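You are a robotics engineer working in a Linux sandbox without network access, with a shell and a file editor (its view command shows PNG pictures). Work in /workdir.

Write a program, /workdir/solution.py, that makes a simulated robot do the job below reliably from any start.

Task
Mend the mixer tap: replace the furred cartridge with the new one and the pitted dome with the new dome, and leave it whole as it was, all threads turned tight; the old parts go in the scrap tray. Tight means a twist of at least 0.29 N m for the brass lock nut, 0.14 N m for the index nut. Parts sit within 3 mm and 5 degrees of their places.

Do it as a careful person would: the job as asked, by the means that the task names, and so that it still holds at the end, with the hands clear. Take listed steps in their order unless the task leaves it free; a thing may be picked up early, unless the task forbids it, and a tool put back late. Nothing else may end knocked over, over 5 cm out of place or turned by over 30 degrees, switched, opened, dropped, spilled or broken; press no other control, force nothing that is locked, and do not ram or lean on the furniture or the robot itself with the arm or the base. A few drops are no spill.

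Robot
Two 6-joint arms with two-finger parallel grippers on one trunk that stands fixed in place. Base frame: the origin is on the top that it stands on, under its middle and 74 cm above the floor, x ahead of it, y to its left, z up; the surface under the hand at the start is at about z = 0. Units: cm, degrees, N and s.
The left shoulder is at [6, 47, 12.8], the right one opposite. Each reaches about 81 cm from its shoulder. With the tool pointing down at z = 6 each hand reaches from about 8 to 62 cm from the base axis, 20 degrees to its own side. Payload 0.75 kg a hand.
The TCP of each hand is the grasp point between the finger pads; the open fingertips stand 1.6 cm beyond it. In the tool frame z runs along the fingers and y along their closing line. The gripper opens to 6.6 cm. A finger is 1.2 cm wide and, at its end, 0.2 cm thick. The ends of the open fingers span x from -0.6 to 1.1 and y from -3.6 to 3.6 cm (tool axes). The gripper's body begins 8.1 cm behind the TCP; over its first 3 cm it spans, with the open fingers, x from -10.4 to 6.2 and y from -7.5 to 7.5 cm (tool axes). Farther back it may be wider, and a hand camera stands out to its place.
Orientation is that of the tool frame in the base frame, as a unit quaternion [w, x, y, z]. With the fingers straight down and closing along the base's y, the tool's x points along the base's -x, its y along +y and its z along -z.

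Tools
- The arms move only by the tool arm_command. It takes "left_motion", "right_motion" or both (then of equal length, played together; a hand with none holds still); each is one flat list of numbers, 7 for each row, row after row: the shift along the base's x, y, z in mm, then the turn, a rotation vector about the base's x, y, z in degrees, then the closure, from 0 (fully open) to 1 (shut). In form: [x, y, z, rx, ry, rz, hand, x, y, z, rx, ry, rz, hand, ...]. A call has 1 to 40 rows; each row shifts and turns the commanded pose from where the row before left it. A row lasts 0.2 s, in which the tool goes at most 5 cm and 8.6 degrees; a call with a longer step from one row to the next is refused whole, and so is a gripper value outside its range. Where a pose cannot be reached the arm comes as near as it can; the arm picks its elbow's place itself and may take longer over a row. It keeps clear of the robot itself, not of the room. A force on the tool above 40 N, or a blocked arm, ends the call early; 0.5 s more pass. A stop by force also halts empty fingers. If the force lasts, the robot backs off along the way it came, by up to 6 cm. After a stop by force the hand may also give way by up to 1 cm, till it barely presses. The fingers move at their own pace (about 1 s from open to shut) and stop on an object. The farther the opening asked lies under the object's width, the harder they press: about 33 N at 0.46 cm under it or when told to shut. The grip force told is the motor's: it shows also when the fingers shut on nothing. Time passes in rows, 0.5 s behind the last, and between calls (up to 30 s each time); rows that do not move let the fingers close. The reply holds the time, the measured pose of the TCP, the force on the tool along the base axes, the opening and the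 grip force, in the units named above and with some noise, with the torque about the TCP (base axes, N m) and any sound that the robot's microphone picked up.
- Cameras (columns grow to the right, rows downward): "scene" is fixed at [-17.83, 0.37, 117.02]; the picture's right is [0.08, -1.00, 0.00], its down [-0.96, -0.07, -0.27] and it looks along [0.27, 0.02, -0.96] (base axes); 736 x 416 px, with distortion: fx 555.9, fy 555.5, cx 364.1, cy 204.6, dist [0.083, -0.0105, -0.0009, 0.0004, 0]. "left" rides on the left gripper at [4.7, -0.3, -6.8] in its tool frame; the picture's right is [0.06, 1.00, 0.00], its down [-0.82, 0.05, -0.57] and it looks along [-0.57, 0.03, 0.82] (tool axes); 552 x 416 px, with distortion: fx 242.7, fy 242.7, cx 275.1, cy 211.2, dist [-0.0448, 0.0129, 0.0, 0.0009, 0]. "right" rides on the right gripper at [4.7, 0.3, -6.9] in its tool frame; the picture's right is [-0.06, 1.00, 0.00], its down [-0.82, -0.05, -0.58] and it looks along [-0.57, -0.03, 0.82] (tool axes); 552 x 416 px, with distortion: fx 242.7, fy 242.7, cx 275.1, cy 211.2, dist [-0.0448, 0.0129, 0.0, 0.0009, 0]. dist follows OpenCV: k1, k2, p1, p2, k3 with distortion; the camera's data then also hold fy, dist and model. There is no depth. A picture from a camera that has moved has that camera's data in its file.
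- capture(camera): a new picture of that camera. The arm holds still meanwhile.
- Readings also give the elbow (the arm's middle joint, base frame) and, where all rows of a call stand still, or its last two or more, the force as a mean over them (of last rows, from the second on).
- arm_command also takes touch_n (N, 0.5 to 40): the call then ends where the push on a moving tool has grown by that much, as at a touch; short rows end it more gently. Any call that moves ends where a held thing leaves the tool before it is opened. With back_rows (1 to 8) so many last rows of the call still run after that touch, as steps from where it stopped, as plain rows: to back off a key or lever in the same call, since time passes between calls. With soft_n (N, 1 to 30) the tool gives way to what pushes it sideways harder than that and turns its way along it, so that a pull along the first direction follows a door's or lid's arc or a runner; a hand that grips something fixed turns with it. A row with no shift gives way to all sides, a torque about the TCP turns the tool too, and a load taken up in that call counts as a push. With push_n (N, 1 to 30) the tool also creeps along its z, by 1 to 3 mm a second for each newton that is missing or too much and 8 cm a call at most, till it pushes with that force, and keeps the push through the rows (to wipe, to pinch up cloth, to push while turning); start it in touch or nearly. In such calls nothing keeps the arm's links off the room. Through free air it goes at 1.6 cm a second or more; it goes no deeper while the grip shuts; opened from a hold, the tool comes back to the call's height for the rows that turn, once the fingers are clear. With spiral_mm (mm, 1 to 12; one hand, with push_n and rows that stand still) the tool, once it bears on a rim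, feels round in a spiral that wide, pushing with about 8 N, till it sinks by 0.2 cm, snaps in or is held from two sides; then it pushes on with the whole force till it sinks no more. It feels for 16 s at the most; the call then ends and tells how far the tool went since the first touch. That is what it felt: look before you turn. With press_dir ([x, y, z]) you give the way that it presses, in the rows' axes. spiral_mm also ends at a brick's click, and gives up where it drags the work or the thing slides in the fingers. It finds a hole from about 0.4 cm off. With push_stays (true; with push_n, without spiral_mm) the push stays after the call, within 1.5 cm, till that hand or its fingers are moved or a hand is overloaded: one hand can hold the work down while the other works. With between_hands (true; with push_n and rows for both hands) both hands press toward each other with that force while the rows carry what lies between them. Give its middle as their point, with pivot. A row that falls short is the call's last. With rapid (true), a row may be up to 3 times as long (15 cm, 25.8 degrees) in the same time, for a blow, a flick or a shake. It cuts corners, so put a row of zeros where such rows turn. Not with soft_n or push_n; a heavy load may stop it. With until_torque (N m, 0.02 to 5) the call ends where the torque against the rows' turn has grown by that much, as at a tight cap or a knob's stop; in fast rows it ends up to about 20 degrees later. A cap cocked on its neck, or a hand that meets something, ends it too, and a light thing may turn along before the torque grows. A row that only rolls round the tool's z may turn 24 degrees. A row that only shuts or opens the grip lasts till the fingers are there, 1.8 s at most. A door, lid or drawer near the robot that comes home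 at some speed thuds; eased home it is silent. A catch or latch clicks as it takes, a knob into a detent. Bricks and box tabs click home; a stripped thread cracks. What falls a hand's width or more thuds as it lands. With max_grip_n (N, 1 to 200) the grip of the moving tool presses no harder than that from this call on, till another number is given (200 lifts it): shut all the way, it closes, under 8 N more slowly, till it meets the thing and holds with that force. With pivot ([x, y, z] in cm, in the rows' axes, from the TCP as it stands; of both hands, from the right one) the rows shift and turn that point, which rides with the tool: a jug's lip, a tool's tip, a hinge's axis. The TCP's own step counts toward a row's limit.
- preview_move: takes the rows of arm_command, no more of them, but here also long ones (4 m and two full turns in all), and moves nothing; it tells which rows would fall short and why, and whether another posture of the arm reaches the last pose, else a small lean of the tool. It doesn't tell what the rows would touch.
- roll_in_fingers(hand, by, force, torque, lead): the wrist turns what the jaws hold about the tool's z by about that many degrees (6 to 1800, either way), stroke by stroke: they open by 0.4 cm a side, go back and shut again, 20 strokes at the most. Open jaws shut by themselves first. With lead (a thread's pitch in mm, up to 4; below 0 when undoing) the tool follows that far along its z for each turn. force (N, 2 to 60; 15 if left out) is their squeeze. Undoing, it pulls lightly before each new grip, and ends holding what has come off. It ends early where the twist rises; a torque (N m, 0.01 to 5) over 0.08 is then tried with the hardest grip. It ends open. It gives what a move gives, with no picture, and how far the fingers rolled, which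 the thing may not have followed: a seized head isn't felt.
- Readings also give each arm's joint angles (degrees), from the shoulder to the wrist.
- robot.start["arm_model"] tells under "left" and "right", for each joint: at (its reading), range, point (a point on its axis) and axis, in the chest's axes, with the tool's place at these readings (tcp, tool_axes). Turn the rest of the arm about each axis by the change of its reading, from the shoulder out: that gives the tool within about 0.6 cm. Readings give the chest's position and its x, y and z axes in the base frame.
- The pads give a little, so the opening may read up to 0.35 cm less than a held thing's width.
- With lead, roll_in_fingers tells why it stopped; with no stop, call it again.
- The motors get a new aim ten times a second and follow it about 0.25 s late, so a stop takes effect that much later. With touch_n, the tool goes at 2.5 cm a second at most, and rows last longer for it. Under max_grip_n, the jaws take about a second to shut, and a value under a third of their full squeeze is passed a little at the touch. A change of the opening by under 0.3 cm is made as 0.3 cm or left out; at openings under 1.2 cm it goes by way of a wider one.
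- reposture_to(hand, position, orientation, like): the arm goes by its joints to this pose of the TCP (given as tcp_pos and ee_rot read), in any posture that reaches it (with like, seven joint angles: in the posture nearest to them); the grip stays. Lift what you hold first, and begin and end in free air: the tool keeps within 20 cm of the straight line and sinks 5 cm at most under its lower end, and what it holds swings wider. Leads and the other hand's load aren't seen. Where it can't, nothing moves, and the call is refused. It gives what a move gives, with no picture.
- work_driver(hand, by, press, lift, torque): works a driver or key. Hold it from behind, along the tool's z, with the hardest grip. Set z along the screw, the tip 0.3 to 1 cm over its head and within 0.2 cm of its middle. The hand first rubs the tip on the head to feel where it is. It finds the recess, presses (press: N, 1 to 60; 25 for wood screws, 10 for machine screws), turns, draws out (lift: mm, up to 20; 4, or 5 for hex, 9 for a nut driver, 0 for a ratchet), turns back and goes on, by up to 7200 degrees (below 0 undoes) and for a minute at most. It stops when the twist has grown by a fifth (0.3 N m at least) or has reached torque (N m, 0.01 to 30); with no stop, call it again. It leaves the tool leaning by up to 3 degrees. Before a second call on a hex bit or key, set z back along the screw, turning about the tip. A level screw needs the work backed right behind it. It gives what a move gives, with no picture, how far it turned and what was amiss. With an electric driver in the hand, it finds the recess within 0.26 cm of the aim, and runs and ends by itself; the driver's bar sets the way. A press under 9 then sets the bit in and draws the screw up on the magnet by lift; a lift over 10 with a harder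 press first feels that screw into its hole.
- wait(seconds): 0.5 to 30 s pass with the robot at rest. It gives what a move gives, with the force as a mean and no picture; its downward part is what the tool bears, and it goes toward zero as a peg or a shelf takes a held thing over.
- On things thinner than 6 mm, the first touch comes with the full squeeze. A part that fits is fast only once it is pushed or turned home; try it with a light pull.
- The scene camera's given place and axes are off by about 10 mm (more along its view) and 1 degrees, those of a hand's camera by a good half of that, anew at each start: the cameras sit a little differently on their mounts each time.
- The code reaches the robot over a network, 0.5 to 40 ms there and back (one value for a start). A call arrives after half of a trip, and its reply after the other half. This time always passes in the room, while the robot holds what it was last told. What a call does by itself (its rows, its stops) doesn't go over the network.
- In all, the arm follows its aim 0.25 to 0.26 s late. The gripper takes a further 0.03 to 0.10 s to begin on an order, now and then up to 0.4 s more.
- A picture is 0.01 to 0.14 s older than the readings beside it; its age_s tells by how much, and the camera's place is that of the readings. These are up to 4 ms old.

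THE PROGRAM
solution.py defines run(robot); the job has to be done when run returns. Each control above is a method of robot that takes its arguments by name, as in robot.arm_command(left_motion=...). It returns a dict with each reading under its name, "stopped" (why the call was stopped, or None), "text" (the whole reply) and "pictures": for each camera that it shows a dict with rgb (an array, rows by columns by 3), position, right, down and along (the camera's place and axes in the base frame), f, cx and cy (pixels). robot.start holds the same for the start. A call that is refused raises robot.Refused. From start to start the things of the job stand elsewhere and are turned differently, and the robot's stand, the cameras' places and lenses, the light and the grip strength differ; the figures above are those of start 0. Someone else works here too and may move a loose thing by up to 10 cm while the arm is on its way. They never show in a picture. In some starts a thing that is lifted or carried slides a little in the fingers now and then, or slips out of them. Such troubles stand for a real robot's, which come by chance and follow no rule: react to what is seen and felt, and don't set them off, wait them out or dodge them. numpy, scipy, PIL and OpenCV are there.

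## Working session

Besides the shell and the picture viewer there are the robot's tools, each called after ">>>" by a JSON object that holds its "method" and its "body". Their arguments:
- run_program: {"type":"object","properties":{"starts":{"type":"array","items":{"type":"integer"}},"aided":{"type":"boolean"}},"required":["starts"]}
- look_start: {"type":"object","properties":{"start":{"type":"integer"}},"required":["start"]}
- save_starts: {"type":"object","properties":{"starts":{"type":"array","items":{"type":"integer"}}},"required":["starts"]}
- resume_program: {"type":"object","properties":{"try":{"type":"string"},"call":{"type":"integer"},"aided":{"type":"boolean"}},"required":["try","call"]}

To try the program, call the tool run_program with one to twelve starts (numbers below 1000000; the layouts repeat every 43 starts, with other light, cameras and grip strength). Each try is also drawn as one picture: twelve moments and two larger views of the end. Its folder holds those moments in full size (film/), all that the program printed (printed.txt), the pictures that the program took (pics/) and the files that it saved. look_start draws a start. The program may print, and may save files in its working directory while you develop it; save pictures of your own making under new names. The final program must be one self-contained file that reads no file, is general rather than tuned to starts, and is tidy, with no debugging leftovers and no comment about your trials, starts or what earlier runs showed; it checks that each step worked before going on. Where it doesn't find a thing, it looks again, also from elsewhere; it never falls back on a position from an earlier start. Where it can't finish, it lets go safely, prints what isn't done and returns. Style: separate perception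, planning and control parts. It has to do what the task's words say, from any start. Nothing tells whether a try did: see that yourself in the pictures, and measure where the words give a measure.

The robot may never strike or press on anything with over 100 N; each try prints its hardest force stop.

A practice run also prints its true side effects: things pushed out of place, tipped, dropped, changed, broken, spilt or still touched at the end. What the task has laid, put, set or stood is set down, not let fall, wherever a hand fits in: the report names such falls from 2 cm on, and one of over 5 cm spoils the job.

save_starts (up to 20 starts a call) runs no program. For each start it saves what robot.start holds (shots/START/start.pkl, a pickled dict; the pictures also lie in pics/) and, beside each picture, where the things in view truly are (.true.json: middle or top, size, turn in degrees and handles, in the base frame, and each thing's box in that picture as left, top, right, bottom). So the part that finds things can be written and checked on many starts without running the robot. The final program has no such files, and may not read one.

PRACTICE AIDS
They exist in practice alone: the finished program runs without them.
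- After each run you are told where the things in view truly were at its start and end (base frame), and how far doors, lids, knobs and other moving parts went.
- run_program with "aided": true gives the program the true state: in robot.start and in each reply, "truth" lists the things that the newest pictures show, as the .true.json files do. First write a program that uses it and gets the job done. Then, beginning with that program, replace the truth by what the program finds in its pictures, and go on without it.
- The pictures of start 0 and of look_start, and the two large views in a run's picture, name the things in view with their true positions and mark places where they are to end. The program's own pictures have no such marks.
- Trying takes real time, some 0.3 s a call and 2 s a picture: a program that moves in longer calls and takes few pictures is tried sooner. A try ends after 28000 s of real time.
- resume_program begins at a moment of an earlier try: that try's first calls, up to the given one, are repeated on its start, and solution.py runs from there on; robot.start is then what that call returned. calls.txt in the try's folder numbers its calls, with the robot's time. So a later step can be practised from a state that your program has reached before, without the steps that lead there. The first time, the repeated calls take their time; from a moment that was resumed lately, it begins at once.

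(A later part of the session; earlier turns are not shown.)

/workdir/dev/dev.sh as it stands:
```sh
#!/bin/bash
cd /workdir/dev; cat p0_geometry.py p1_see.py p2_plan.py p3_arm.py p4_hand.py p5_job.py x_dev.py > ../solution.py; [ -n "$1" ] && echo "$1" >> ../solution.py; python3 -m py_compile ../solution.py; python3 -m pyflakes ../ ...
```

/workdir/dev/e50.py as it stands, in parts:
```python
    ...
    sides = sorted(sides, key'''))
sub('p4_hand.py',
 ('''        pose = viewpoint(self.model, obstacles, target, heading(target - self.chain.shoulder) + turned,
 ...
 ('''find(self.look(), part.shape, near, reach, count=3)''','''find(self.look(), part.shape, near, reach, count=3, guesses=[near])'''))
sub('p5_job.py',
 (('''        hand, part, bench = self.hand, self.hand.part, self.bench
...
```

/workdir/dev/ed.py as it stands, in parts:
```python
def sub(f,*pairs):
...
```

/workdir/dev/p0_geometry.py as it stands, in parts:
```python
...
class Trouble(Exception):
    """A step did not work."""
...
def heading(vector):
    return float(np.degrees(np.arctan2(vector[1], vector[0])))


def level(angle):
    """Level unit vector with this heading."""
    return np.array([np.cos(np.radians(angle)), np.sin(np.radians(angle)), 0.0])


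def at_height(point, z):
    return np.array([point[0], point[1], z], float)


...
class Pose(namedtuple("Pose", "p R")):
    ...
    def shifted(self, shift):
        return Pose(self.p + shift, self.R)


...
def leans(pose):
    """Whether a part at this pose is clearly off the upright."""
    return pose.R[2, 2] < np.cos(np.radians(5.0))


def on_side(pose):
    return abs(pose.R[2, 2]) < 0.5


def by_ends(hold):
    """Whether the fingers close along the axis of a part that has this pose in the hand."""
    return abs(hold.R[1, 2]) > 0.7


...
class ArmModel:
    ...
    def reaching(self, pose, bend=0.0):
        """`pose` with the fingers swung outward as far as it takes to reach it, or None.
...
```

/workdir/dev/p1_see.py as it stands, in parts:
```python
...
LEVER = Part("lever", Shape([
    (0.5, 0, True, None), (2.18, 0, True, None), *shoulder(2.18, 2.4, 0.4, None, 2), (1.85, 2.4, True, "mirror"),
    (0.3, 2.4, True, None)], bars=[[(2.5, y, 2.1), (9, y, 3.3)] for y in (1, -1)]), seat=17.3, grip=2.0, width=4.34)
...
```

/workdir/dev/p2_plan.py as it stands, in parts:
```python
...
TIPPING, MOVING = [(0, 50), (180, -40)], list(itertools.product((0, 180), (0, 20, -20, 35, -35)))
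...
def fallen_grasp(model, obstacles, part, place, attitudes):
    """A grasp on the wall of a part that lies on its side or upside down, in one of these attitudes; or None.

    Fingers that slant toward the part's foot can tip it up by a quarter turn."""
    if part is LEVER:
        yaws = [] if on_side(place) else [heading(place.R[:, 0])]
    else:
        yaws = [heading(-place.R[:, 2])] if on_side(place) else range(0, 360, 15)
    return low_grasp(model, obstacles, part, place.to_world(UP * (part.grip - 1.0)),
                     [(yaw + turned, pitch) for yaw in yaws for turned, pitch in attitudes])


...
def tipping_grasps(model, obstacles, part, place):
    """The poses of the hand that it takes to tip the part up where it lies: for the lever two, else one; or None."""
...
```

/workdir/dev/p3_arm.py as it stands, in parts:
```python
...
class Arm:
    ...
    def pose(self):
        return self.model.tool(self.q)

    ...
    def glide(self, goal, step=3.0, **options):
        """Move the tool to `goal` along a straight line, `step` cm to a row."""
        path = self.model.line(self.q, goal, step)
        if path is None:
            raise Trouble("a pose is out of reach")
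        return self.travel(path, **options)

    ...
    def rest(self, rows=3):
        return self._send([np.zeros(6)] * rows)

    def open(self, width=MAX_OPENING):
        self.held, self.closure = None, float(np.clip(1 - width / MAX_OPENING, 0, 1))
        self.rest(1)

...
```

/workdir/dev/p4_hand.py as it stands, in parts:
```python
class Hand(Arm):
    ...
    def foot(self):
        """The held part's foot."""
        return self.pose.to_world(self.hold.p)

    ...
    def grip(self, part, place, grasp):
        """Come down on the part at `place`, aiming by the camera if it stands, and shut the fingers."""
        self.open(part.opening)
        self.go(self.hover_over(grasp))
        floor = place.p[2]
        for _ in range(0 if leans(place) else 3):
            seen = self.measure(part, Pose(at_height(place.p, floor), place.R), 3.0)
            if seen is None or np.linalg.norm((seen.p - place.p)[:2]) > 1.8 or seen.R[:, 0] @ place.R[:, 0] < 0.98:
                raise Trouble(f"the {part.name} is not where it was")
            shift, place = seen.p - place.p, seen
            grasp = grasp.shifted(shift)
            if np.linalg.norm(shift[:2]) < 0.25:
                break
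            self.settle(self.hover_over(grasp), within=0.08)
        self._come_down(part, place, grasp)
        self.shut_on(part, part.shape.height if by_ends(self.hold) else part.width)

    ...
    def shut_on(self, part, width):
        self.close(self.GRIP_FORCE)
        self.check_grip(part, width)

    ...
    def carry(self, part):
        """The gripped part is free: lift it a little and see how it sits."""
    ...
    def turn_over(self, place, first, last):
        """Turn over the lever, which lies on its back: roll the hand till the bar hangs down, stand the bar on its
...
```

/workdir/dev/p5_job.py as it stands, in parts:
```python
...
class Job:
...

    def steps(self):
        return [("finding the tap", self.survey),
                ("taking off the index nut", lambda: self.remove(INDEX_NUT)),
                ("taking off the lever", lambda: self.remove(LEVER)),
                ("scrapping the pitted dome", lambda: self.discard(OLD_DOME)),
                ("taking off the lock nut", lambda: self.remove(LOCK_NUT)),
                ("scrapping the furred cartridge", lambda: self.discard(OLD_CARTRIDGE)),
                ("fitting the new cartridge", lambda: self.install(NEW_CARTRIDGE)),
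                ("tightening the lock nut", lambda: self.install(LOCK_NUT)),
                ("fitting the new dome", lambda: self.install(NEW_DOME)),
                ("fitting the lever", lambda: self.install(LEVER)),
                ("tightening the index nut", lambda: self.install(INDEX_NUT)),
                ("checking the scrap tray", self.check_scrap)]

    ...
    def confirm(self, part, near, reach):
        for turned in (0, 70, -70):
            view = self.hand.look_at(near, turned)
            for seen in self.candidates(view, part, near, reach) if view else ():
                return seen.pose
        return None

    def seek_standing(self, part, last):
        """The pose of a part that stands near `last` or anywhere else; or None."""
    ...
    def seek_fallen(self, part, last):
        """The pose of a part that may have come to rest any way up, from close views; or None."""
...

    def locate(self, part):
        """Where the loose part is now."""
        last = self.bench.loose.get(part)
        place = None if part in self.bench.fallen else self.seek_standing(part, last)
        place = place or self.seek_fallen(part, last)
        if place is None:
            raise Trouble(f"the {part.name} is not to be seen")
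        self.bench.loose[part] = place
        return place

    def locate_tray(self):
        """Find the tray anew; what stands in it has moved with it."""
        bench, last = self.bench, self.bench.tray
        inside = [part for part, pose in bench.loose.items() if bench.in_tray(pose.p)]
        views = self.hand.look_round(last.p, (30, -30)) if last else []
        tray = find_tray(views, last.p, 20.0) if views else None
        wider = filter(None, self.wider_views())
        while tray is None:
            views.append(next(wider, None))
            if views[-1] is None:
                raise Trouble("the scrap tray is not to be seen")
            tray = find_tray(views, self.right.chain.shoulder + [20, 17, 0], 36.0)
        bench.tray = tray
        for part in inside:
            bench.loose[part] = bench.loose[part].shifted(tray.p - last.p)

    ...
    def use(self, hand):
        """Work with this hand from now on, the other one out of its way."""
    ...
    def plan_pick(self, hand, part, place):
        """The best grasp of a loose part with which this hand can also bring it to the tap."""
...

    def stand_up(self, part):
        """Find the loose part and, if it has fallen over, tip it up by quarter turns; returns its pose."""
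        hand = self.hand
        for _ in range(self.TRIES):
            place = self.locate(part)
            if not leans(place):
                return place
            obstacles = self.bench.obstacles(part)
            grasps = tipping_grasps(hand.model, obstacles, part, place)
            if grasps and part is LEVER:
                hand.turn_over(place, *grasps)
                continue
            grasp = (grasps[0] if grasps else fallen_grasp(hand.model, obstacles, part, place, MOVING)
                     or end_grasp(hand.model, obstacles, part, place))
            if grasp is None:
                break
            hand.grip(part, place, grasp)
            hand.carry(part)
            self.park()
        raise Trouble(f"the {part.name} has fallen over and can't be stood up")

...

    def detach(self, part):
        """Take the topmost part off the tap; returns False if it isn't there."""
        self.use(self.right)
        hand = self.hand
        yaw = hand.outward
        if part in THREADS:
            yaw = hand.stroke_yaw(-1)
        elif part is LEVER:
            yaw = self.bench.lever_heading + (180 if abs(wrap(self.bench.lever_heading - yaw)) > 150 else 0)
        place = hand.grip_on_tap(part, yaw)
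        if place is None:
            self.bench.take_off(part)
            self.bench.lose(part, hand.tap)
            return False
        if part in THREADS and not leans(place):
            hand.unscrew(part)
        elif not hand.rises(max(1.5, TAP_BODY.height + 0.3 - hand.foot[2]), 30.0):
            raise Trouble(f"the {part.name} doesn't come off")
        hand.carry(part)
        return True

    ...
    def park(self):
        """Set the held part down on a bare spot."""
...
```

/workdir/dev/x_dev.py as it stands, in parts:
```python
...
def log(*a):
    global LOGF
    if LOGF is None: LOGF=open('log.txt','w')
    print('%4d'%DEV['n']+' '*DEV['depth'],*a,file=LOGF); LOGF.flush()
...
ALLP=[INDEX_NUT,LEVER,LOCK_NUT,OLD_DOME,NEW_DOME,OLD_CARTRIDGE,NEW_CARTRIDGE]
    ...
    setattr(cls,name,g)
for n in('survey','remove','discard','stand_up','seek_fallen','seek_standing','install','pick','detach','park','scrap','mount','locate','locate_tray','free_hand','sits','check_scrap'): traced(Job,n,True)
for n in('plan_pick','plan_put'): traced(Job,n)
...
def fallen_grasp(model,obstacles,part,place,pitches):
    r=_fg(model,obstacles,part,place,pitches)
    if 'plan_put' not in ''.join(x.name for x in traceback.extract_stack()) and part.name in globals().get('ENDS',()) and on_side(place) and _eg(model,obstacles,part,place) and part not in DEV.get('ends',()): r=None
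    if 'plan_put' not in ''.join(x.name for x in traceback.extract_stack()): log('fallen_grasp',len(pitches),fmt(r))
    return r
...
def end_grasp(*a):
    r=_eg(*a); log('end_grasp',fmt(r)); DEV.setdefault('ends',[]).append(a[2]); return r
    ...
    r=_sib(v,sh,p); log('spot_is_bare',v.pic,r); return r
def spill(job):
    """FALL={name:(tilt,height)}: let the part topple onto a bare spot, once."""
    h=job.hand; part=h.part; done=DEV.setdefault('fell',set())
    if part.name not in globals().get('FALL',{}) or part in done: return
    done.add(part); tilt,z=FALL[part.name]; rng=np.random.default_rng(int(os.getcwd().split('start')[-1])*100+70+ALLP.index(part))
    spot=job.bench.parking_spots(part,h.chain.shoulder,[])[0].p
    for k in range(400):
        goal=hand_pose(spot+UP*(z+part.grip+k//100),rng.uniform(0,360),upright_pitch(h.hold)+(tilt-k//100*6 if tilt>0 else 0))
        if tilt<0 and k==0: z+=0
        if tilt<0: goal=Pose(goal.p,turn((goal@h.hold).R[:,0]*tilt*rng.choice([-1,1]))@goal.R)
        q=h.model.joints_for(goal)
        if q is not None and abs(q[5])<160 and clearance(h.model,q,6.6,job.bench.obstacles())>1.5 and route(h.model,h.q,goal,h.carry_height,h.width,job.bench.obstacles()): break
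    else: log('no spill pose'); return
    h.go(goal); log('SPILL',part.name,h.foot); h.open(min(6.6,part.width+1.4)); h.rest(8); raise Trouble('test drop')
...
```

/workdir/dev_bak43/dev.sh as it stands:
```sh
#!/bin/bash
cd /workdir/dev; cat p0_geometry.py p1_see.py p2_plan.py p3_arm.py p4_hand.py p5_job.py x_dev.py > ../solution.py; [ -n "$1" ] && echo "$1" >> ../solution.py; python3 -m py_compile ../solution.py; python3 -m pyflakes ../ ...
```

```bash
cd /workdir/dev; cat p3_arm.py; ./G 8 'end_grasp|close |TROUBLE|SPILL|find_fallen|fallen_grasp' 220 | grep -v "close 30.00 -> \(1.8\|1.9\|2.0\)" | head -150
```

```text
# ======================================================================================
# Control
# ======================================================================================


class Arm:
    """Moves one arm in the calibrated frame.

    A joint follows its aim only outside a window of friction and sag. The arm keeps track of
    the aim, learns the edges of each window, and aims past the goal by the edge it moves on.
    """

    WINDOWS = [[-0.3, -1.7, -1.1, -0.12, -0.25, -0.4], [0.25, -0.5, 0.1, 0.12, 0.1, 0.35]]
    GIVE = np.array([0.18, 0.18, 0.17, 2.0, 2.0, 2.0])  # degrees for each N m
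    ROWS_PER_CALL = 40

    def __init__(self, robot, side, model):
        self.robot, self.side, self.model, self.chain = robot, side, model, model.chain
        self.edges = np.array(self.WINDOWS)
        self.held, self.heard = None, []
        self._read(robot.start)
        self.closure = float(np.clip(1 - self.width / MAX_OPENING, 0, 1))
        self.aim, self.anchored = self.q + self.edges.mean(0), False

    # --- readings ---

    def _read(self, reply):
        self.heard += [sound for line in reply["text"].splitlines() if line.startswith("heard:")
                       for sound in line[6:].replace(",", " ").split()]
        self.q = self.chain.joints_in(reply)
        self.width = reply[self.side + "_grip_width"]
        self.force = np.array(reply[self.side + "_wrist_force"])
        self.torque = np.array(reply[self.side + "_wrist_torque"])

    @property
    def pose(self):
        return self.model.tool(self.q)

    @property
    def twist(self):
        """The torque that the hand exerts about its own axis, joint friction included."""
        return float(-self.torque @ self.chain.forward(self.q).R[:, 2])

    def steady_twist(self):
        readings = [self.twist]
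        for _ in range(2):
            self.rest(1)
            readings.append(self.twist)
        return float(np.mean(readings))

    def _call(self, name, **arguments):
        """Returns False where the robot ended the call early and dropped its aim."""
        try:
            reply = getattr(self.robot, name)(**arguments)
        except self.robot.Refused as refusal:
            self.aim, self.anchored = self.q + self.edges.mean(0), False
            raise Trouble(f"the robot refused a move ({refusal})") from None
        self._read(reply)
        complete = not reply["stopped"] and "commanded pose is now" not in reply["text"]
        if not complete or "out of reach" in reply["text"]:
            complete, self.aim, self.anchored = False, self.q.copy(), False
        if self.held is not None and self.width < self.held - 0.45:
            self.held = None
            raise Trouble("the part left the fingers")
        return complete

    def _send(self, rows, **options):
        for first in range(0, len(rows), self.ROWS_PER_CALL):
            motion = [float(v) for row in rows[first:first + self.ROWS_PER_CALL] for v in (*row, self.closure)]
            if not self._call("arm_command", **{self.side + "_motion": motion}, **options):
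                return False
        return True

    def _follow(self, aims, **options):
        """Lead the aim through these joint angles, one row each where the row limits allow."""
        rows, q, pose = [], self.aim, self.chain.forward(self.aim)
        for aim in aims:
            end = self.chain.forward(aim)
            parts = int(max(np.linalg.norm(end.p - pose.p) / 4.5, np.linalg.norm(rotvec_of(end.R @ pose.R.T)) / 8.2)) + 1
            for k in range(1, parts + 1):
                step = self.chain.forward(q + (aim - q) * k / parts)
                rows.append(np.r_[(step.p - pose.p) * 10, rotvec_of(step.R @ pose.R.T)])
                pose = step
            q = aim
        self.aim = np.array(q)
        return self._send(rows, **options)

    def anchor(self):
        """In free air: give the robot an absolute aim, so that it is known exactly again."""
        self.edges = np.array(self.WINDOWS)
        self.edges[:, 1] += 0.03 * (45 - np.linalg.norm((self.pose.p - self.chain.shoulder)[:2]))
        aim = self.q + self.edges.mean(0)
        aim[2] = max(aim[2], Chain.STRAIGHT_ELBOW)
        pose = self.chain.forward(aim)
        x, y, z, w = Rotation.from_matrix(pose.R).as_quat()
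        self.aim, self.anchored = aim, True
        self._call("reposture_to", hand=self.side, position=[float(v) for v in pose.p],
                   orientation=[float(v) for v in (w, x, y, z)], like=[float(v) for v in np.insert(aim * self.chain.signs, 2, 0.0)])

    # --- moves ---

    def travel(self, path, learn=True, **options):
        """Run through these joint readings, each joint aimed on the edge that it moves on."""
        lag, last, aims = self.aim - self.q, self.q, []
        ways = np.zeros(6)
        for q in path:
            moving = np.abs(q - last) > 0.04
            if not aims:
                moving &= np.abs(path[min(2, len(path) - 1)] - last) > 0.07
            ways = np.where(moving, np.sign(q - last), ways)
            lag = np.where(moving, np.where(ways > 0, self.edges[1], self.edges[0]), lag)
            if not aims:
                aims.append(last + lag)
            last = np.where(moving, q, last)
            aims.append(last + lag)
        before = self.q
        complete = self._follow(aims, **options)
        if complete and learn:
            self._learn(ways, self.q - before)
        return complete

    def _learn(self, ways, moved):
        lag = self.aim - self.q
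        for joint in np.flatnonzero(ways):
            side = int(ways[joint] > 0)
            change = np.clip(lag[joint] - self.edges[side, joint], -0.8, 0.8)
            if abs(moved[joint]) > 0.1 or change * ways[joint] > 0:
                self.edges[side, joint] += 0.7 * change
            if abs(moved[joint]) > 4 and joint in (1, 2):
                self.edges[1 - side, joint] += 0.5 * change

    def glide(self, goal, step=3.0, **options):
        """Move the tool to `goal` along a straight line, `step` cm to a row."""
        path = self.model.line(self.q, goal, step)
        if path is None:
            raise Trouble("a pose is out of reach")
        return self.travel(path, **options)

    def error(self, goal, point=(0, 0, 0)):
        return goal.to_world(point) - self.pose.to_world(point)

    def settle(self, goal, point=(0, 0, 0), within=0.04, tries=8):
        """Bring a point of the tool to where it is at `goal`; the last bit with the wrist alone."""
        for _ in range(tries):
            error = self.error(goal, point)
            lean = np.linalg.norm(rotvec_of(goal.R @ self.pose.R.T)[:2])
            if np.linalg.norm(error[:2]) > max(0.3, within) or abs(error[2]) > 0.25 or lean > 1.2:
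                self.glide(goal, step=1.0)
            elif np.linalg.norm(error[:2]) > within:
                self.nudge(error, point)
            else:
                return True
        return np.linalg.norm(self.error(goal, point)[:2]) < 2 * within

    def nudge(self, shift, point=(0, 0, 0)):
        """Shift a point of the tool sideways by a little, with the two light wrist joints."""
        pose, points, axes = self.chain.links(self.q + self.model.offsets)
        jacobian = np.cross(axes[3:5], pose.to_world(point) - points[3:5])[:, :2].T
        q = self.q.copy()
        q[3:5] += np.clip(np.degrees(np.linalg.lstsq(jacobian, shift[:2], rcond=None)[0]), -1.5, 1.5)
        return self.travel([q])

    def lean(self, goal, force):
        """Aim at `goal` while the tool also presses down with about `force` (below 0: pulls up)."""
        q = self.chain.inverse(goal, self.q + self.model.offsets)
        if q is None:
            raise Trouble("a pose is out of reach")
        pose, points, axes = self.chain.links(q)
        torques = np.cross(axes, (pose.p - points) / 100) @ (-UP * force)
        q -= self.model.offsets
        way = np.clip((q - self.q) / 0.1 + torques / 2, -1, 1)
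        lag = self.edges.mean(0) + way * (self.edges[1] - self.edges[0]) / 2
        self.anchored = False
        return self._follow([(self.aim + q + lag + self.GIVE * torques) / 2, q + lag + self.GIVE * torques])

    def slide(self, goal, limit, step=0.3, until=None):
        """Go straight down or up to `goal` with at most `limit` N, or `until` that sound; returns the shortfall."""
        way = np.sign(goal.p[2] - self.pose.p[2])
        force = 0.0
        for _ in range(80):
            z, before = self.pose.p[2], self.q
            left = (goal.p[2] - z) * way
            if left < 0.05 or until in self.heard:
                break
            ahead = min(step, left)
            self.lean(Pose(at_height(goal.p, z + way * ahead), goal.R), -way * force)
            gone = (self.pose.p[2] - z) * way
            if gone < 0.15 * ahead + 0.01 and (-way * self.force[2] - 3.0 > limit or force > 1.6 * limit):
                break
            if force == 0 and gone > 0.8 * ahead:
                self._learn(np.sign(self.q - before) * (np.abs(self.q - before) > 0.15), self.q - before)
            elif gone > ahead + 0.3:
                force = 0.0
            else:
                force = max(0.0, force + np.clip(3.0 * (1 - gone / ahead), -8.0, 0.25 * limit + 0.5))
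        return (goal.p[2] - self.pose.p[2]) * way

    def relax(self):
        """Stop pressing or pulling."""
        self._follow([(self.aim + self.q + self.edges.mean(0)) / 2, self.q + self.edges.mean(0)])

    def press(self, shift, step=0.25):
        """Move the aim itself, which sets the force on whatever the tool bears against."""
        pose, rows = self.chain.forward(self.aim), int(np.linalg.norm(shift) / step) + 1
        aims = [self.aim]
        for k in range(1, rows + 1):
            aims.append(self.chain.inverse(pose.shifted(np.asarray(shift) * k / rows), aims[-1]))
            if aims[-1] is None:
                raise Trouble("a pose is out of reach")
        self.anchored = False
        return self._follow(aims[1:])

    def roll(self, angle, step=23.5):
        """Turn about the tool's own axis; positive is clockwise as the hand sees it."""
        rows = int(np.ceil(abs(angle) / step))
        axis = self.chain.forward(self.aim).R[:, 2]
        self.aim = self.aim + np.r_[np.zeros(5), angle]
        return self._send([np.r_[0, 0, 0, axis * angle / rows]] * rows)

    def rest(self, rows=3):
        return self._send([np.zeros(6)] * rows)

    def open(self, width=MAX_OPENING):
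        self.held, self.closure = None, float(np.clip(1 - width / MAX_OPENING, 0, 1))
        self.rest(1)

    def close(self, force):
        """Shut the fingers on a thing; returns its width."""
        self.held, self.closure = None, 1.0
        self._send([np.zeros(6)], max_grip_n=force)
        return self.width
== 045_start0
  81    close 30.00 -> 2.23
  92    close 30.00 -> 2.27
 103    close 30.00 -> 2.27
 118    close 30.00 -> 2.30
 130    close 30.00 -> 2.30
 141    close 30.00 -> 2.27
 153    close 30.00 -> 2.27
 201    close 30.00 -> 4.32
 257      find_fallen [34, 35, 36] [16.93  3.77  0.  ] [17.72  0.75  1.89]/side-138 s0.20 all ['0.09', '0.16', '0.20', '0.20'] mid [16.83 -0.06  1.89] [([27.8, 22.3, 1.7], 0)] 10s NO
 267      find_fallen [37, 38] [12.77  7.05  0.  ] [16.06  9.02  1.71]/side-143 s0.22 all ['0.16', '0.17', '0.22', '0.19'] mid [15.1   8.3   1.71] [([27.8, 22.3, 1.7], 0)] 7s NO
 332     !! TROUBLE in locate the lever is not to be seen p [14.97  7.56 12.6 ] w 6.01
 363      find_fallen [59, 60, 61] [17.04  3.82  0.  ] [18.1   0.74  2.11]/side-141 s0.20 all ['0.10', '0.16', '0.20', '0.18'] mid [17.17 -0.02  2.11] [([27.8, 22.3, 1.7], 0)] 10s NO
 373      find_fallen [62, 63] [12.88  7.08  0.  ] [16.1   9.14  1.7 ]/side-144 s0.21 all ['0.15', '0.18', '0.21', '0.19'] mid [15.12  8.44  1.7 ] [([27.8, 22.3, 1.7], 0)] 7s NO
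 387      find_fallen [64, 65, 66] [ 4.05 -4.35  0.  ] [ 1.76 -6.33  2.04]/side92 s0.19 all ['0.03', '0.14', '0.19', '0.17'] mid [ 1.72 -5.13  2.04] [([27.8, 22.3, 1.7], 0)] 10s NO
 477     !! TROUBLE in locate the lever is not to be seen p [23.92 17.36  7.92] w 6.59
 504      find_fallen [92, 93, 94] [16.84  3.69  0.  ] [17.37  1.64  2.3 ]/side-141 s0.20 all ['0.10', '0.17', '0.20', '0.20'] mid [16.43  0.89  2.3 ] [([27.8, 22.3, 1.7], 0)] 10s NO
 514      find_fallen [95, 96] [12.76  7.1   0.  ] [16.08  8.85  2.06]/side-144 s0.21 all ['0.15', '0.17', '0.21', '0.19'] mid [15.11  8.14  2.06] [([27.8, 22.3, 1.7], 0)] 7s NO
 529      find_fallen [97, 98, 99] [ 4.11 -4.24  0.  ] [ 1.91 -6.32  2.11]/side92 s0.19 all ['0.02', '0.15', '0.19', '0.17'] mid [ 1.87 -5.12  2.11] [([27.8, 22.3, 1.7], 0)] 10s NO
 599     !! TROUBLE in locate the lever is not to be seen p [15.09  7.45 12.05] w 6.59
 627      find_fallen [121, 122, 123] [16.93  3.84  0.  ] [18.16  0.73  2.17]/side-141 s0.19 all ['0.10', '0.18', '0.19', '0.18'] mid [17.22 -0.02  2.17] [([27.8, 22.3, 1.7], 0)] 10s NO
 637      find_fallen [124, 125] [12.82  7.05  0.  ] [15.72  9.23  1.89]/side-142 s0.21 all ['0.15', '0.16', '0.21', '0.21'] mid [14.78  8.49  1.89] [([27.8, 22.3, 1.7], 0)] 7s NO
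 652      find_fallen [126, 127, 128] [ 4.04 -4.33  0.  ] [ 1.33 -6.36  1.9 ]/side90 s0.18 all ['0.02', '0.14', '0.18', '0.16'] mid [ 1.33 -5.16  1.9 ] [([27.8, 22.3, 1.7], 0)] 10s NO
 738     !! TROUBLE in locate the lever is not to be seen p [23.61 17.2   6.88] w 6.59
== 045_start10
  82    close 30.00 -> 2.26
  94    close 30.00 -> 2.26
 106    close 30.00 -> 2.29
 118    close 30.00 -> 2.29
 131    close 30.00 -> 2.29
 143    close 30.00 -> 2.28
 160    close 30.00 -> 2.26
 224    close 30.00 -> 4.33
 295      find_fallen [40, 41, 42] [ 43.38 -27.67   0.  ] [ 42.45 -26.19   2.47]/y-234/t5 s0.61 all ['0.30', '0.61', '0.25', '0.23'] mid [ 42.53 -26.25   1.27] [([44.5, -28.6, 1.2], 175)] 11s OK
 295    fallen_grasp 1 None
 295    fallen_grasp 1 None
 295    fallen_grasp 10 None
 295    end_grasp None
 295    !! TROUBLE in stand_up the lever has fallen over and can't be stood up p [ 44.65 -29.35   8.4 ] w 4.0
 321      find_fallen [46, 47, 48] [ 42.52 -26.22   0.  ] [ 42.46 -26.2    2.46]/y-234/t5 s0.62 all ['0.24', '0.62', '0.22', '0.23'] mid [ 42.55 -26.25   1.26] [([44.5, -28.6, 1.2], 175)] 10s OK
 321    fallen_grasp 1 None
 321    fallen_grasp 1 None
 321    fallen_grasp 10 None
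 321    end_grasp None
 321    !! TROUBLE in stand_up the lever has fallen over and can't be stood up p [ 43.9  -27.98   8.23] w 5.21
 347      find_fallen [52, 53, 54] [ 42.49 -26.2    0.  ] [ 42.46 -26.18   2.44]/y-233/t5 s0.61 all ['0.24', '0.61', '0.24', '0.26'] mid [ 42.53 -26.26   1.25] [([44.5, -28.6, 1.2], 175)] 11s OK
 347    fallen_grasp 1 None
 347    fallen_grasp 1 None
 347    fallen_grasp 10 None
 347    end_grasp None
 347    !! TROUBLE in stand_up the lever has fallen over and can't be stood up p [ 43.76 -27.92   7.96] w 6.4
 374      find_fallen [58, 59, 60] [ 42.5  -26.23   0.  ] [ 42.47 -26.18   2.45]/y-234/t5 s0.61 all ['0.32', '0.61', '0.22', '0.25'] mid [ 42.54 -26.26   1.26] [([44.5, -28.6, 1.2], 175)] 10s OK
 374    fallen_grasp 1 None
 374    fallen_grasp 1 None
 374    fallen_grasp 10 None
 374    end_grasp None
 374    !! TROUBLE in stand_up the lever has fallen over and can't be stood up p [ 43.96 -27.9    8.32] w 6.4
== 045_start14
  79    close 30.00 -> 2.26
  94    close 30.00 -> 2.26
 107    close 30.00 -> 2.29
 118    close 30.00 -> 2.29
 136    close 30.00 -> 2.29
 148    close 30.00 -> 2.29
 160    close 30.00 -> 2.26
 174    close 30.00 -> 2.29
 241    close 30.00 -> 4.32
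 252  SPILL lever [ 41.14 -20.79   9.67]
 282      find_fallen [31, 32, 33] [ 38.61 -19.93   0.  ] [ 40.96 -19.64   2.35]/y3/t5 s0.55 all ['0.31', '0.55', '0.15', '0.19'] mid [ 40.85 -19.64   1.16] [([37.3, -19.4, 1.2], 175)] 10s OK
 282    fallen_grasp 1 None
 282    fallen_grasp 1 [ 41.7  -19.6    1.96]/y3/t40
 282    fallen_grasp 10 [ 41.12 -19.63   2.36]/y3/t0
 300     close 30.00 -> 4.35
 350      find_fallen [40, 41, 42] [ 42.3  -21.87   0.  ] [ 43.14 -22.03   2.29]/y-101/t5 s0.63 all ['0.37', '0.63', '0.22', '0.21'] mid [ 43.19 -21.93   1.09] [([43.7, -18.0, 1.2], 175)] 10s OK
 350    fallen_grasp 1 [ 43.07 -22.54   2.13]/y79/t50
 350    fallen_grasp 1 [ 43.03 -22.77   1.9 ]/y-101/t40
 363      close 30.00 -> 4.35
 426      find_fallen [46, 47, 48] [ 42.78 -21.68   0.  ] [ 43.41 -22.37  -0.24]/58 s0.54 all ['0.54', '0.26', '0.17', '0.16'] mid [ 43.41 -22.37   0.96] [([45.1, -18.9, 1.7], 0)] 11s OK
 445    close 30.00 -> 4.32
 503    close 30.00 -> 5.28
 514  SPILL pitted dome [ 18.67 -22.3    4.25]
 548    find_fallen [61, 62, 63] [  7.15 -26.5    0.  ] [  5.05 -23.86   4.26]/y-180/t0 s0.30 all ['0.00', '0.08', '0.30'] mid [  5.05 -23.86   2.06] [] 2s OK
 583    find_fallen [70, 71, 72] [ 4.9  -3.57  0.  ] [ 1.87 -0.82  4.64]/y-180/t0 s0.17 all ['0.00', '0.09', '0.17'] mid [ 1.87 -0.82  2.44] [] 2s NO
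 615    find_fallen [77, 78, 79] [  5.94 -22.89   0.  ] [  5.21 -23.79   4.34]/y-180/t0 s0.20 all ['0.00', '0.08', '0.20'] mid [  5.21 -23.79   2.14] [] 2s NO
 630    find_fallen [80, 81, 82] [  4.44 -24.62   0.  ] [  4.9  -23.9    4.29]/y-180/t0 s0.22 all ['0.00', '0.06', '0.22'] mid [  4.9  -23.9    2.09] [] 2s NO
 644    find_fallen [83, 84, 85] [ 2.77 -5.33  0.  ] [ 1.11 -1.98  4.21]/y-180/t0 s0.12 all ['0.00', '0.06', '0.12'] mid [ 1.11 -1.98  2.01] [] 2s NO
 658   !! TROUBLE in locate the pitted dome is not to be seen p [ 17.68 -24.26  24.17] w 6.58
 691    find_fallen [94, 95, 96] [  7.12 -24.29   0.  ] [  5.53 -23.76   4.26]/y-180/t0 s0.20 all ['0.00', '0.07', '0.20'] mid [  5.53 -23.76   2.06] [] 2s NO
 725    find_fallen [103, 104, 105] [ 4.9  -3.57  0.  ] [ 1.74 -0.7   4.48]/y-180/t0 s0.17 all ['0.00', '0.09', '0.17'] mid [ 1.74 -0.7   2.28] [] 2s NO
 758    find_fallen [110, 111, 112] [  9.67 -27.33   0.  ] [ 11.94 -27.94   4.24]/y-180/t0 s0.64 all ['0.49', '0.31', '0.64'] mid [ 11.94 -27.94   2.04] [] 2s OK
 782      find_fallen [116, 117, 118] [ 12.03 -27.98   0.  ] [ 11.9  -27.99   4.22]/y-180/t0 s0.63 all ['0.46', '0.31', '0.63'] mid [ 11.9  -27.99   2.02] [] 2s OK
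 782    fallen_grasp 2 [ 12.49 -27.4    2.82]/y45/t40
 796     close 30.00 -> 5.31
 851      find_fallen [125, 126, 127] [ 17.22 -23.3    0.  ] [ 15.58 -24.83   2.6 ]/side45 s0.55 all ['0.19', '0.55', '0.22'] mid [ 17.12 -23.26   2.6 ] [([17.0, -23.1, 2.7], 90)] 2s OK
 851    fallen_grasp 2 None
 851    fallen_grasp 10 None
 851    end_grasp [ 16.94 -23.08   4.3 ]/y-225/t0
 871     close 30.00 -> 4.00
 871     !! TROUBLE in grip the fingers don't hold the pitted dome p [ 16.94 -23.03   4.31] w 4.0
 904    find_fallen [133, 134, 135] [ 17.3  -23.26   0.  ] [ 15.64 -24.76   2.62]/side45 s0.60 all ['0.19', '0.60', '0.21'] mid [ 17.2  -23.21   2.62] [([17.1, -23.1, 2.7], 90)] 2s OK
 928      find_fallen [139, 140, 141] [ 17.3  -23.26   0.  ] [ 15.56 -24.72   2.57]/side43 s0.57 all ['0.21', '0.57', '0.20'] mid [ 17.17 -23.21   2.57] [([17.1, -23.1, 2.7], 90)] 2s OK
 928    fallen_grasp 2 [ 17.63 -22.78   3.17]/y43/t40
 946     close 30.00 -> 5.28
 989    close 30.00 -> 5.34
1044    close 30.00 -> 4.67
1057    close 30.00 -> 4.73
1070    close 30.00 -> 4.70
1084    close 30.00 -> 4.73
1099    close 30.00 -> 4.73
1115  SPILL lock nut [ 20.32 -23.84   5.58]
1144      find_fallen [158, 159, 160] [ 13.79 -24.21   0.  ] [ 13.74 -24.01   3.18]/y-180/t0 s0.67 all ['0.51', '0.27', '0.67'] mid [ 13.74 -24.01   1.53] [] 2s OK
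1144    fallen_grasp 2 [ 14.54 -23.8    2.08]/y15/t40
1161     close 30.00 -> 4.73
1208      find_fallen [167, 168, 169] [ 18.18 -23.95   0.  ] [ 16.76 -24.98   2.34]/side42 s0.59 all ['0.20', '0.59', '0.21'] mid [ 17.98 -23.87   2.34] [([17.9, -23.8, 2.4], 90)] 2s OK
1208    fallen_grasp 2 None
1208    fallen_grasp 10 None
1208    end_grasp [ 17.81 -23.68   4.04]/y-228/t0
1218     close 30.00 -> 2.99
1218     !! TROUBLE in grip the fingers don't hold the lock nut p [ 17.76 -23.7    3.98] w 2.99
1245      find_fallen [173, 174, 175] [ 18.22 -24.07   0.  ] [ 16.74 -25.01   2.26]/side39 s0.57 all ['0.17', '0.57', '0.17'] mid [ 18.02 -23.97   2.26] [([18.0, -23.9, 2.4], 90)] 2s OK
1245    fallen_grasp 2 [ 18.71 -23.41   2.87]/y39/t40
1257     close 30.00 -> 4.73
1305    close 30.00 -> 4.67
== 045_start2
  86    close 30.00 -> 2.26
  98    close 30.00 -> 2.26
 117    close 30.00 -> 2.26
 131    close 30.00 -> 2.30
 144    close 30.00 -> 2.30
 156    close 30.00 -> 2.26
 167    close 30.00 -> 2.26
 216    close 30.00 -> 4.33
 228  SPILL lever [ 49.89 -35.9    9.74]
 256      find_fallen [31, 32, 33] [ 48.73 -37.9    0.  ] [ 48.88 -38.02   2.53]/y-193/t5 s0.61 all ['0.20', '0.61', '0.18', '0.15'] mid [ 48.98 -38.04   1.34] [([51.8, -38.8, 1.2], 175)] 11s OK
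 256    fallen_grasp 1 None
 256    fallen_grasp 1 [ 48.15 -37.85   2.14]/y-193/t40
 256    fallen_grasp 10 [ 49.21 -38.09   2.54]/y-13/t0
 267     close 30.00 -> 4.37
 317      find_fallen [40, 41, 42] [ 49.29 -28.06   0.  ] [ 47.85 -31.22   2.54]/y-123/t5 s0.61 all ['0.26', '0.61', '0.25', '0.23'] mid [ 47.9  -31.13   1.35] [([49.2, -28.1, 1.2], 175)] 10s OK
 317    fallen_grasp 1 [ 47.56 -31.65   2.38]/y57/t50
 317    fallen_grasp 1 [ 47.43 -31.84   2.15]/y-123/t40
 334      close 30.00 -> 4.37
 399      find_fallen [46, 47, 48] [ 46.97 -30.82   0.  ] [ 47.93 -31.3   -0.  ]/47 s0.44 all ['0.44', '0.28', '0.16', '0.15'] mid [ 47.93 -31.3    1.2 ] [([49.7, -28.7, 1.7], 0)] 11s OK
 415    close 30.00 -> 4.33
 462    close 30.00 -> 5.26
 474  SPILL pitted dome [ 9.9  -9.38  4.28]
 508    find_fallen [61, 62, 63] [  6.35 -17.81   0.  ] [  6.44 -18.21   4.33]/y-180/t0 s0.68 all ['0.49', '0.38', '0.68'] mid [  6.44 -18.21   2.13] [] 2s OK
 532      find_fallen [67, 68, 69] [  6.41 -18.27   0.  ] [  6.44 -18.2    4.34]/y-180/t0 s0.67 all ['0.53', '0.35', '0.67'] mid [  6.44 -18.2    2.14] [] 2s OK
 532    fallen_grasp 2 [  6.86 -17.77   3.17]/y-135/t50
 548     close 30.00 -> 5.26
```

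```bash
cd /workdir/dev; cat rl.py; cat pv.py; grep -E "TAP|TROUBLE" ../runs/045_start10/log.txt | head; grep -E "TAP|TROUBLE" ../runs/045_start0/log.txt | head -5; ./G 8 'end_grasp' | head -40; python3 pv.py 045_start10:40,41,42,39
```

```text
from see import *
exec(open('/workdir/dev/p2_plan.py').read())
BYNAME={p.name:p for p in PARTS.values()}
class Run:
    def __init__(s,tag):
        s.dir=sorted(glob.glob(f'/workdir/runs/{tag}*'))[-1]; d=pickle.load(open(s.dir+'/meta.pkl','rb')); s.__dict__.update(d)
        fs=[f for f in glob.glob(s.dir+'/pics/*.png') if not f.split('/')[-1].startswith('000')]
        s.files=[None]+sorted(fs,key=lambda f:int(f.split('/')[-1].split('_')[0]))
        s.vm={m['pic']:m for m in s.meta if m['kind']=='view'}
        s.model=ArmModel(s.start,'right'); s.model.errors=s.errors
    def rgb(s,k): return cv2.imread(s.files[k])[...,::-1].copy()
    def view(s,k,cam=None):
        m=s.vm[k]; c=Pose(*cam) if cam is not None else (s.model.camera(m['q']) if m['side']=='right' and m['q'] is not None else Pose(*m['cam']))
        v=View(s.rgb(k),mk(Lens,m['lens']),c,m['covered'],m['q']); v.pic=k; return v
# pv.py run:pic,pic ... : pictures with the fitted outlines
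from rl import *
import sys
ims=[]
for a in sys.argv[1:]:
    r,ns=a.split(':'); R=Run(r)
    for n in map(int,ns.split(',')):
        im=R.rgb(n)
        if n in R.vm:
          for m in R.meta:
            if m['pic']==n and m['kind']!='view' and m['res'] and m['shape'] in BYNAME:
                v=R.view(n,m['cam']); p=Pose(*m['res'][0][0]); sh=BYNAME[m['shape']].shape
                for x in drawn(v,sh,p)[1]:
                    if 0<=x[0]<im.shape[1]-1 and 0<=x[1]<im.shape[0]-1: im[int(round(x[1])),int(round(x[0]))]=(0,255,0)
                cv2.putText(im,'%s %s %.2f'%(m['kind'],m['shape'],m['res'][0][1]),(5,32),0,0.5,(255,255,0),1)
        im=cv2.resize(im[...,::-1].copy(),(552,416)); cv2.putText(im,r+' %d'%n,(5,15),0,0.5,(0,255,255),1); ims.append(im)
while len(ims)%3: ims.append(ims[0]*0)
cv2.imwrite('/workdir/dev/view/b.png',np.vstack([np.hstack(ims[i:i+3]) for i in range(0,len(ims),3)]))
  68 TAP [24.29 -0.16  0.  ]/-0 true [24.  0.  0.] lever 119.1 tray [ 32.09 -29.37   0.  ]/84 [32.0, -29.2, 1.3] [('new cartridge', array([ 9.21,  1.21, -0.06]), [8.9, 1.1, 5.0]), ('new dome', array([42.24,  0.16, -0.03]), [41.7, 0.2, 2.2])]
 295    !! TROUBLE in stand_up the lever has fallen over and can't be stood up p [ 44.65 -29.35   8.4 ] w 4.0
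 321    !! TROUBLE in stand_up the lever has fallen over and can't be stood up p [ 43.9  -27.98   8.23] w 5.21
 347    !! TROUBLE in stand_up the lever has fallen over and can't be stood up p [ 43.76 -27.92   7.96] w 6.4
 374    !! TROUBLE in stand_up the lever has fallen over and can't be stood up p [ 43.96 -27.9    8.32] w 6.4
  66 TAP [19.02 -5.22  0.  ]/1 true [19. -5.  0.] lever 121.0 tray [ 26.65 -38.13   0.  ]/90 [26.5, -38.0, 1.3] [('new cartridge', array([ 7.44, -9.37, -0.09]), [7.4, -9.0, 5.0]), ('new dome', array([ 33.29, -14.36,  -0.04]), [33.2, -14.1, 2.2])]
 332     !! TROUBLE in locate the lever is not to be seen p [14.97  7.56 12.6 ] w 6.01
 477     !! TROUBLE in locate the lever is not to be seen p [23.92 17.36  7.92] w 6.59
 599     !! TROUBLE in locate the lever is not to be seen p [15.09  7.45 12.05] w 6.59
 738     !! TROUBLE in locate the lever is not to be seen p [23.61 17.2   6.88] w 6.59
== 045_start0
== 045_start10
 295    end_grasp None
 321    end_grasp None
 347    end_grasp None
 374    end_grasp None
== 045_start14
 851    end_grasp [ 16.94 -23.08   4.3 ]/y-225/t0
1208    end_grasp [ 17.81 -23.68   4.04]/y-228/t0
== 045_start2
 597    end_grasp [  8.8  -11.48   4.3 ]/y-255/t0
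1046    end_grasp [ 47.2  -43.2    4.05]/y-60/t0
== 045_start21
 606    end_grasp [ 48.47 -46.37   4.41]/y-75/t0
1030    end_grasp [ 29.28 -21.53   4.08]/y75/t0
== 045_start25
 525    end_grasp [ 18.03 -19.48   4.38]/y-241/t0
 942    end_grasp [ 17.25 -20.29   4.08]/y-257/t0
== 045_start3
 584    end_grasp [  5.53 -18.4    4.23]/y75/t0
 929    end_grasp [  7.38 -18.75   3.95]/y45/t0
== 045_start9
 587    end_grasp [ 43.41 -21.71   4.31]/y-0/t0
 949    end_grasp [ 43.43 -21.92   4.  ]/y-0/t0
```

View /workdir/dev/view/b.png

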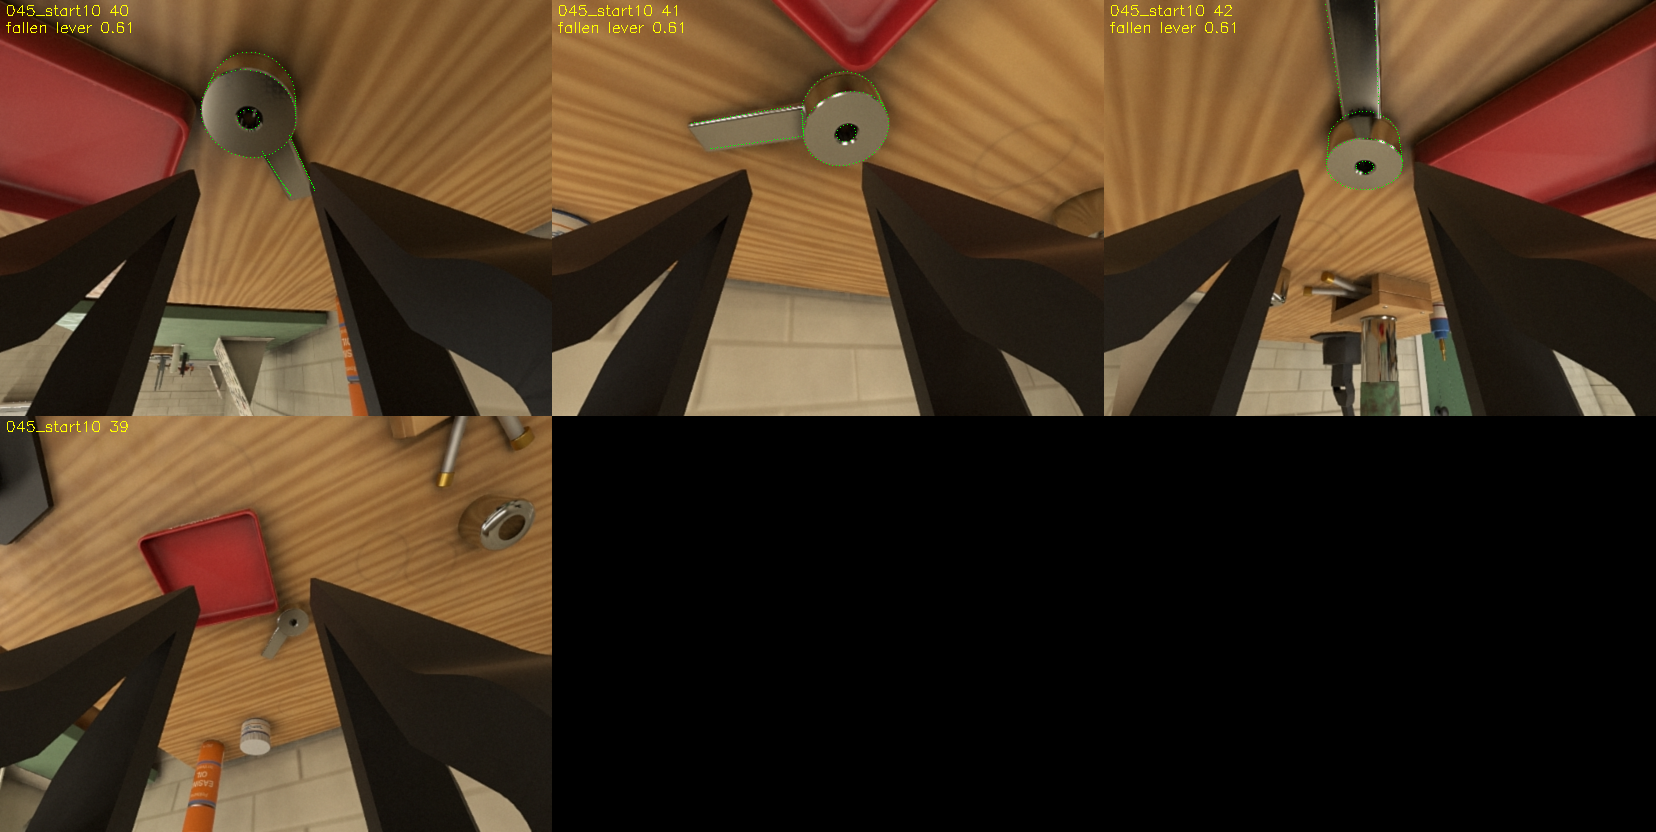

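```bash
cd /workdir/dev; cp -r /workdir/dev /workdir/dev_bak46; ./G 40 'end_grasp \[' | grep -c end_grasp; for r in ../runs/04[34]*; do grep -A6 'end_grasp \[' $r/log.txt | grep close | head -2; done; cat ed.py; sed -n 280,330p p1_see.py
```

```text
17
 224     close 30.00 -> 1.51
 225     close 30.00 -> 1.54
 211     close 30.00 -> 1.52
 364     close 30.00 -> 1.54
 233     close 30.00 -> 1.53
def sub(f,*pairs):
    s=open(f).read()
    for a,b in pairs:
        if isinstance(a,tuple):
            i=s.index(a[0]); j=s.index(a[1],i) if a[1] else len(s); s=s[:i]+b+s[j:]
        else:
            assert a in s,(f,a); s=s.replace(a,b)
    open(f,'w').write(s)
def spin(views, shape, pose, reach=180.0):
    """Turn the part about its own axis to where its bars match best."""
    poses = [Pose(pose.p, pose.R @ turn(UP * angle)) for angle in np.arange(-reach, reach, 1.5)]
    points = np.vstack([np.linspace(first, last, 20) for first, last in shape.bars])
    runs = np.repeat(shape.bars[:, 1] - shape.bars[:, 0], 20, axis=0)
    inside = np.linspace(*shape.bars.mean(0), 20)

    def match(view, turned):
        pixels = view.pixels(turned.to_world(points))
        along = view.pixels(turned.to_world(points + 1e-3 * runs)) - pixels
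        normals = along[:, ::-1] * [1, -1] / (np.linalg.norm(along, axis=1, keepdims=True) + 1e-9)
        return edge_match(view, pixels, normals) + paint_share(view, "grey", turned.to_world(inside))

    return max(poses, key=lambda turned: sum(match(view, turned) for view in views))


def refine(views, shape, pose, prior, spread):
    """Fit the outline to the edges. `spread`: how far the place and the turn may lie from `prior`."""
    spread = np.maximum(np.asarray(spread, float), 1e-3)
    middle = UP * shape.face

    def moved(x):
        rotation = turn(x[3:]) @ pose.R
        return Pose(pose.to_world(middle) + x[:3] - rotation @ middle, rotation)

    def misfit(x):
        now = moved(x)
        gaps = np.concatenate([((view.pixels(now.to_world(points)) - edges) * normals).sum(1)
                               for view, points, edges, normals in pairs])
        stray = np.r_[now.to_world(middle) - prior.to_world(middle), rotvec_of(now.R @ prior.R.T)] / spread
        return np.r_[np.sign(gaps) * np.sqrt(np.log1p((gaps / 0.7) ** 2)) * 0.7, stray]

    x = np.zeros(6)
    for reach in (3.0, 2.0, 1.5):
        pairs = []
        for view in views:
            points, pixels, normals = drawn(view, shape, moved(x))
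            edges, found = view.edges_near(pixels, normals, reach)
            pairs.append((view, points[found], edges[found], normals[found]))
        x = least_squares(misfit, x, x_scale=np.minimum(spread, [0.3, 0.3, 0.3, 3, 3, 3]), max_nfev=12).x
    return moved(x)


def colour_seeds(view, shape, near, reach, count):
    """Places around `near`, on its level, where the part's colours stand out from their surroundings."""
    places = level_grid(reach, 0.25 * shape.radius) + near.p
    shown = view.sees(places + near.R[:, 2] * shape.face) > 0
    turned = Pose(np.zeros(3), near.R)
    around = turned.to_world([level(a) * 1.6 * shape.radius + UP * shape.face for a in range(0, 360, 30)])
    contrast = np.zeros(places.shape[:2], np.float32)
    for paint, (points, _) in shape.patches.items():
```

```bash
cd /workdir/dev; cat > e.py <<'EOF'
from ed import sub
sub('p4_hand.py',
("self.shut_on(part, part.shape.height if by_ends(self.hold) else part.width)",
 "self.shut_on(part, 0.93 * part.shape.height if by_ends(self.hold) else part.width)"))
sub('p2_plan.py',
("        yaws = [] if on_side(place) else [heading(place.R[:, 0])]\n",
 "        askew = () if on_side(place) else (0, 35, -35) if attitudes is MOVING else (0,)\n        yaws = [heading(place.R[:, 0]) + angle for angle in askew]\n"))
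sub('p5_job.py',
(('    def locate(self, part):','    def locate_tray'),'''    def locate(self, part):
        """Where the loose part is now; what one hand doesn't see, the other one looks for."""
        last = self.bench.loose.get(part)
        for hand in (self.hand, self.other_hand):
            self.use(hand)
            place = None if part in self.bench.fallen else self.seek_standing(part, last)
            place = place or self.seek_fallen(part, last)
            if place:
                self.bench.loose[part] = place
                return place
        raise Trouble(f"the {part.name} is not to be seen")

'''),
('''    def steps(self):''','''    @property
    def other_hand(self):
        return self.left if self.hand is self.right else self.right

    def steps(self):'''),
(('    def stand_up(self, part):','    def detach'),'''    def tip_up(self, part, place):
        """Give the fallen part a quarter turn, or move it to where that can be done; returns False if it can't."""
        hand, obstacles = self.hand, self.bench.obstacles(part)
        grasps = tipping_grasps(hand.model, obstacles, part, place)
        if grasps and part is LEVER:
            hand.turn_over(place, *grasps)
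            return True
        grasp = (grasps[0] if grasps else fallen_grasp(hand.model, obstacles, part, place, MOVING)
                 or end_grasp(hand.model, obstacles, part, place))
        if grasp:
            hand.grip(part, place, grasp)
            hand.carry(part)
            self.park()
        return grasp is not None

    def stand_up(self, part):
        """Find the loose part and, if it has fallen over, stand it up; returns its pose."""
        for _ in range(self.TRIES):
            place = self.locate(part)
            if not leans(place):
                return place
            if not self.tip_up(part, place):
                if self.hand is self.left or np.linalg.norm(place.p - self.left.chain.shoulder) > 58:
                    break
                self.use(self.left)
        raise Trouble(f"the {part.name} has fallen over and can't be stood up")

    def pick(self, part):
        """Find the loose part and take it, with the right hand unless the left has much more room."""
        self.use(self.right)
        place = self.stand_up(part)
        hand, grasp = self.right, self.plan_pick(self.right, part, place)
        if grasp is None or grasp.room < 1.0:
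            other = self.plan_pick(self.left, part, place)
            if other and (grasp is None or other.room > grasp.room + 0.7):
                hand, grasp = self.left, other
        if hand is not self.hand:
            self.use(hand)
            place = self.confirm(part, place.p, 14.0)
            grasp = place and self.plan_pick(hand, part, place)
        if grasp is None or grasp.room < 0:
            raise Trouble(f"the fingers can't get at the {part.name}")
        hand.grip(part, place, grasp.pose)
        hand.carry(part)

'''))
EOF
python3 e.py; cat >> x_dev.py <<'EOF'
EOF
grep -n "spot=job.bench.parking_spots" x_dev.py
```

```text
185:    spot=job.bench.parking_spots(part,h.chain.shoulder,[])[0].p
```

```bash
cd /workdir/dev; cat > e.py <<'EOF'
from ed import sub
sub('p5_job.py',
('''            place = self.confirm(part, place.p, 14.0)
            grasp = place and self.plan_pick(hand, part, place)
''','''            place = self.stand_up(part)
            grasp = self.plan_pick(self.hand, part, place)
'''),
('''        hand.grip(part, place, grasp.pose)
        hand.carry(part)
''','''        self.hand.grip(part, place, grasp.pose)
        self.hand.carry(part)
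'''))
sub('x_dev.py',
("def spill(job):\n",'''def knock(job):
    h=job.hand; part=h.part; done=DEV.setdefault('knocked',set())
    names=globals().get('KNOCK',()); start=int(os.getcwd().split('start')[-1])
    if not names or part.name!=names[start%len(names)] or part in done: return
    done.add(part); rng=np.random.default_rng(start*100+80+ALLP.index(part))
    off=level(rng.uniform(*globals().get('KDIR',(20,110))))*rng.uniform(2.0,5.0)
    goal=h.model.reaching(h.pose.shifted(at_height(h.tap+off,h.foot[2]+0.5)-h.foot))
    h.glide(goal,1.0); log('KNOCK',part.name,h.foot-h.tap); h.open(min(6.6,part.width+1.4)); h.rest(8); raise Trouble('test drop')
def spill(job):
    knock(job)
'''),
("for n in('survey','remove',","for n in('use','tip_up','survey','remove',"))
EOF
python3 e.py; sed -i "s/for n in('use','tip_up'/for n in('tip_up'/" x_dev.py; cat >> x_dev.py <<'EOF'
_use=Job.use
def use(s,h):
    if h is not s.hand: log('USE',h.side)
    _use(s,h)
Job.use=use
EOF
./dev.sh; python3 -c "import sys; sys.path.insert(0,'/workdir'); import solution"
```

```text
(no output)
```

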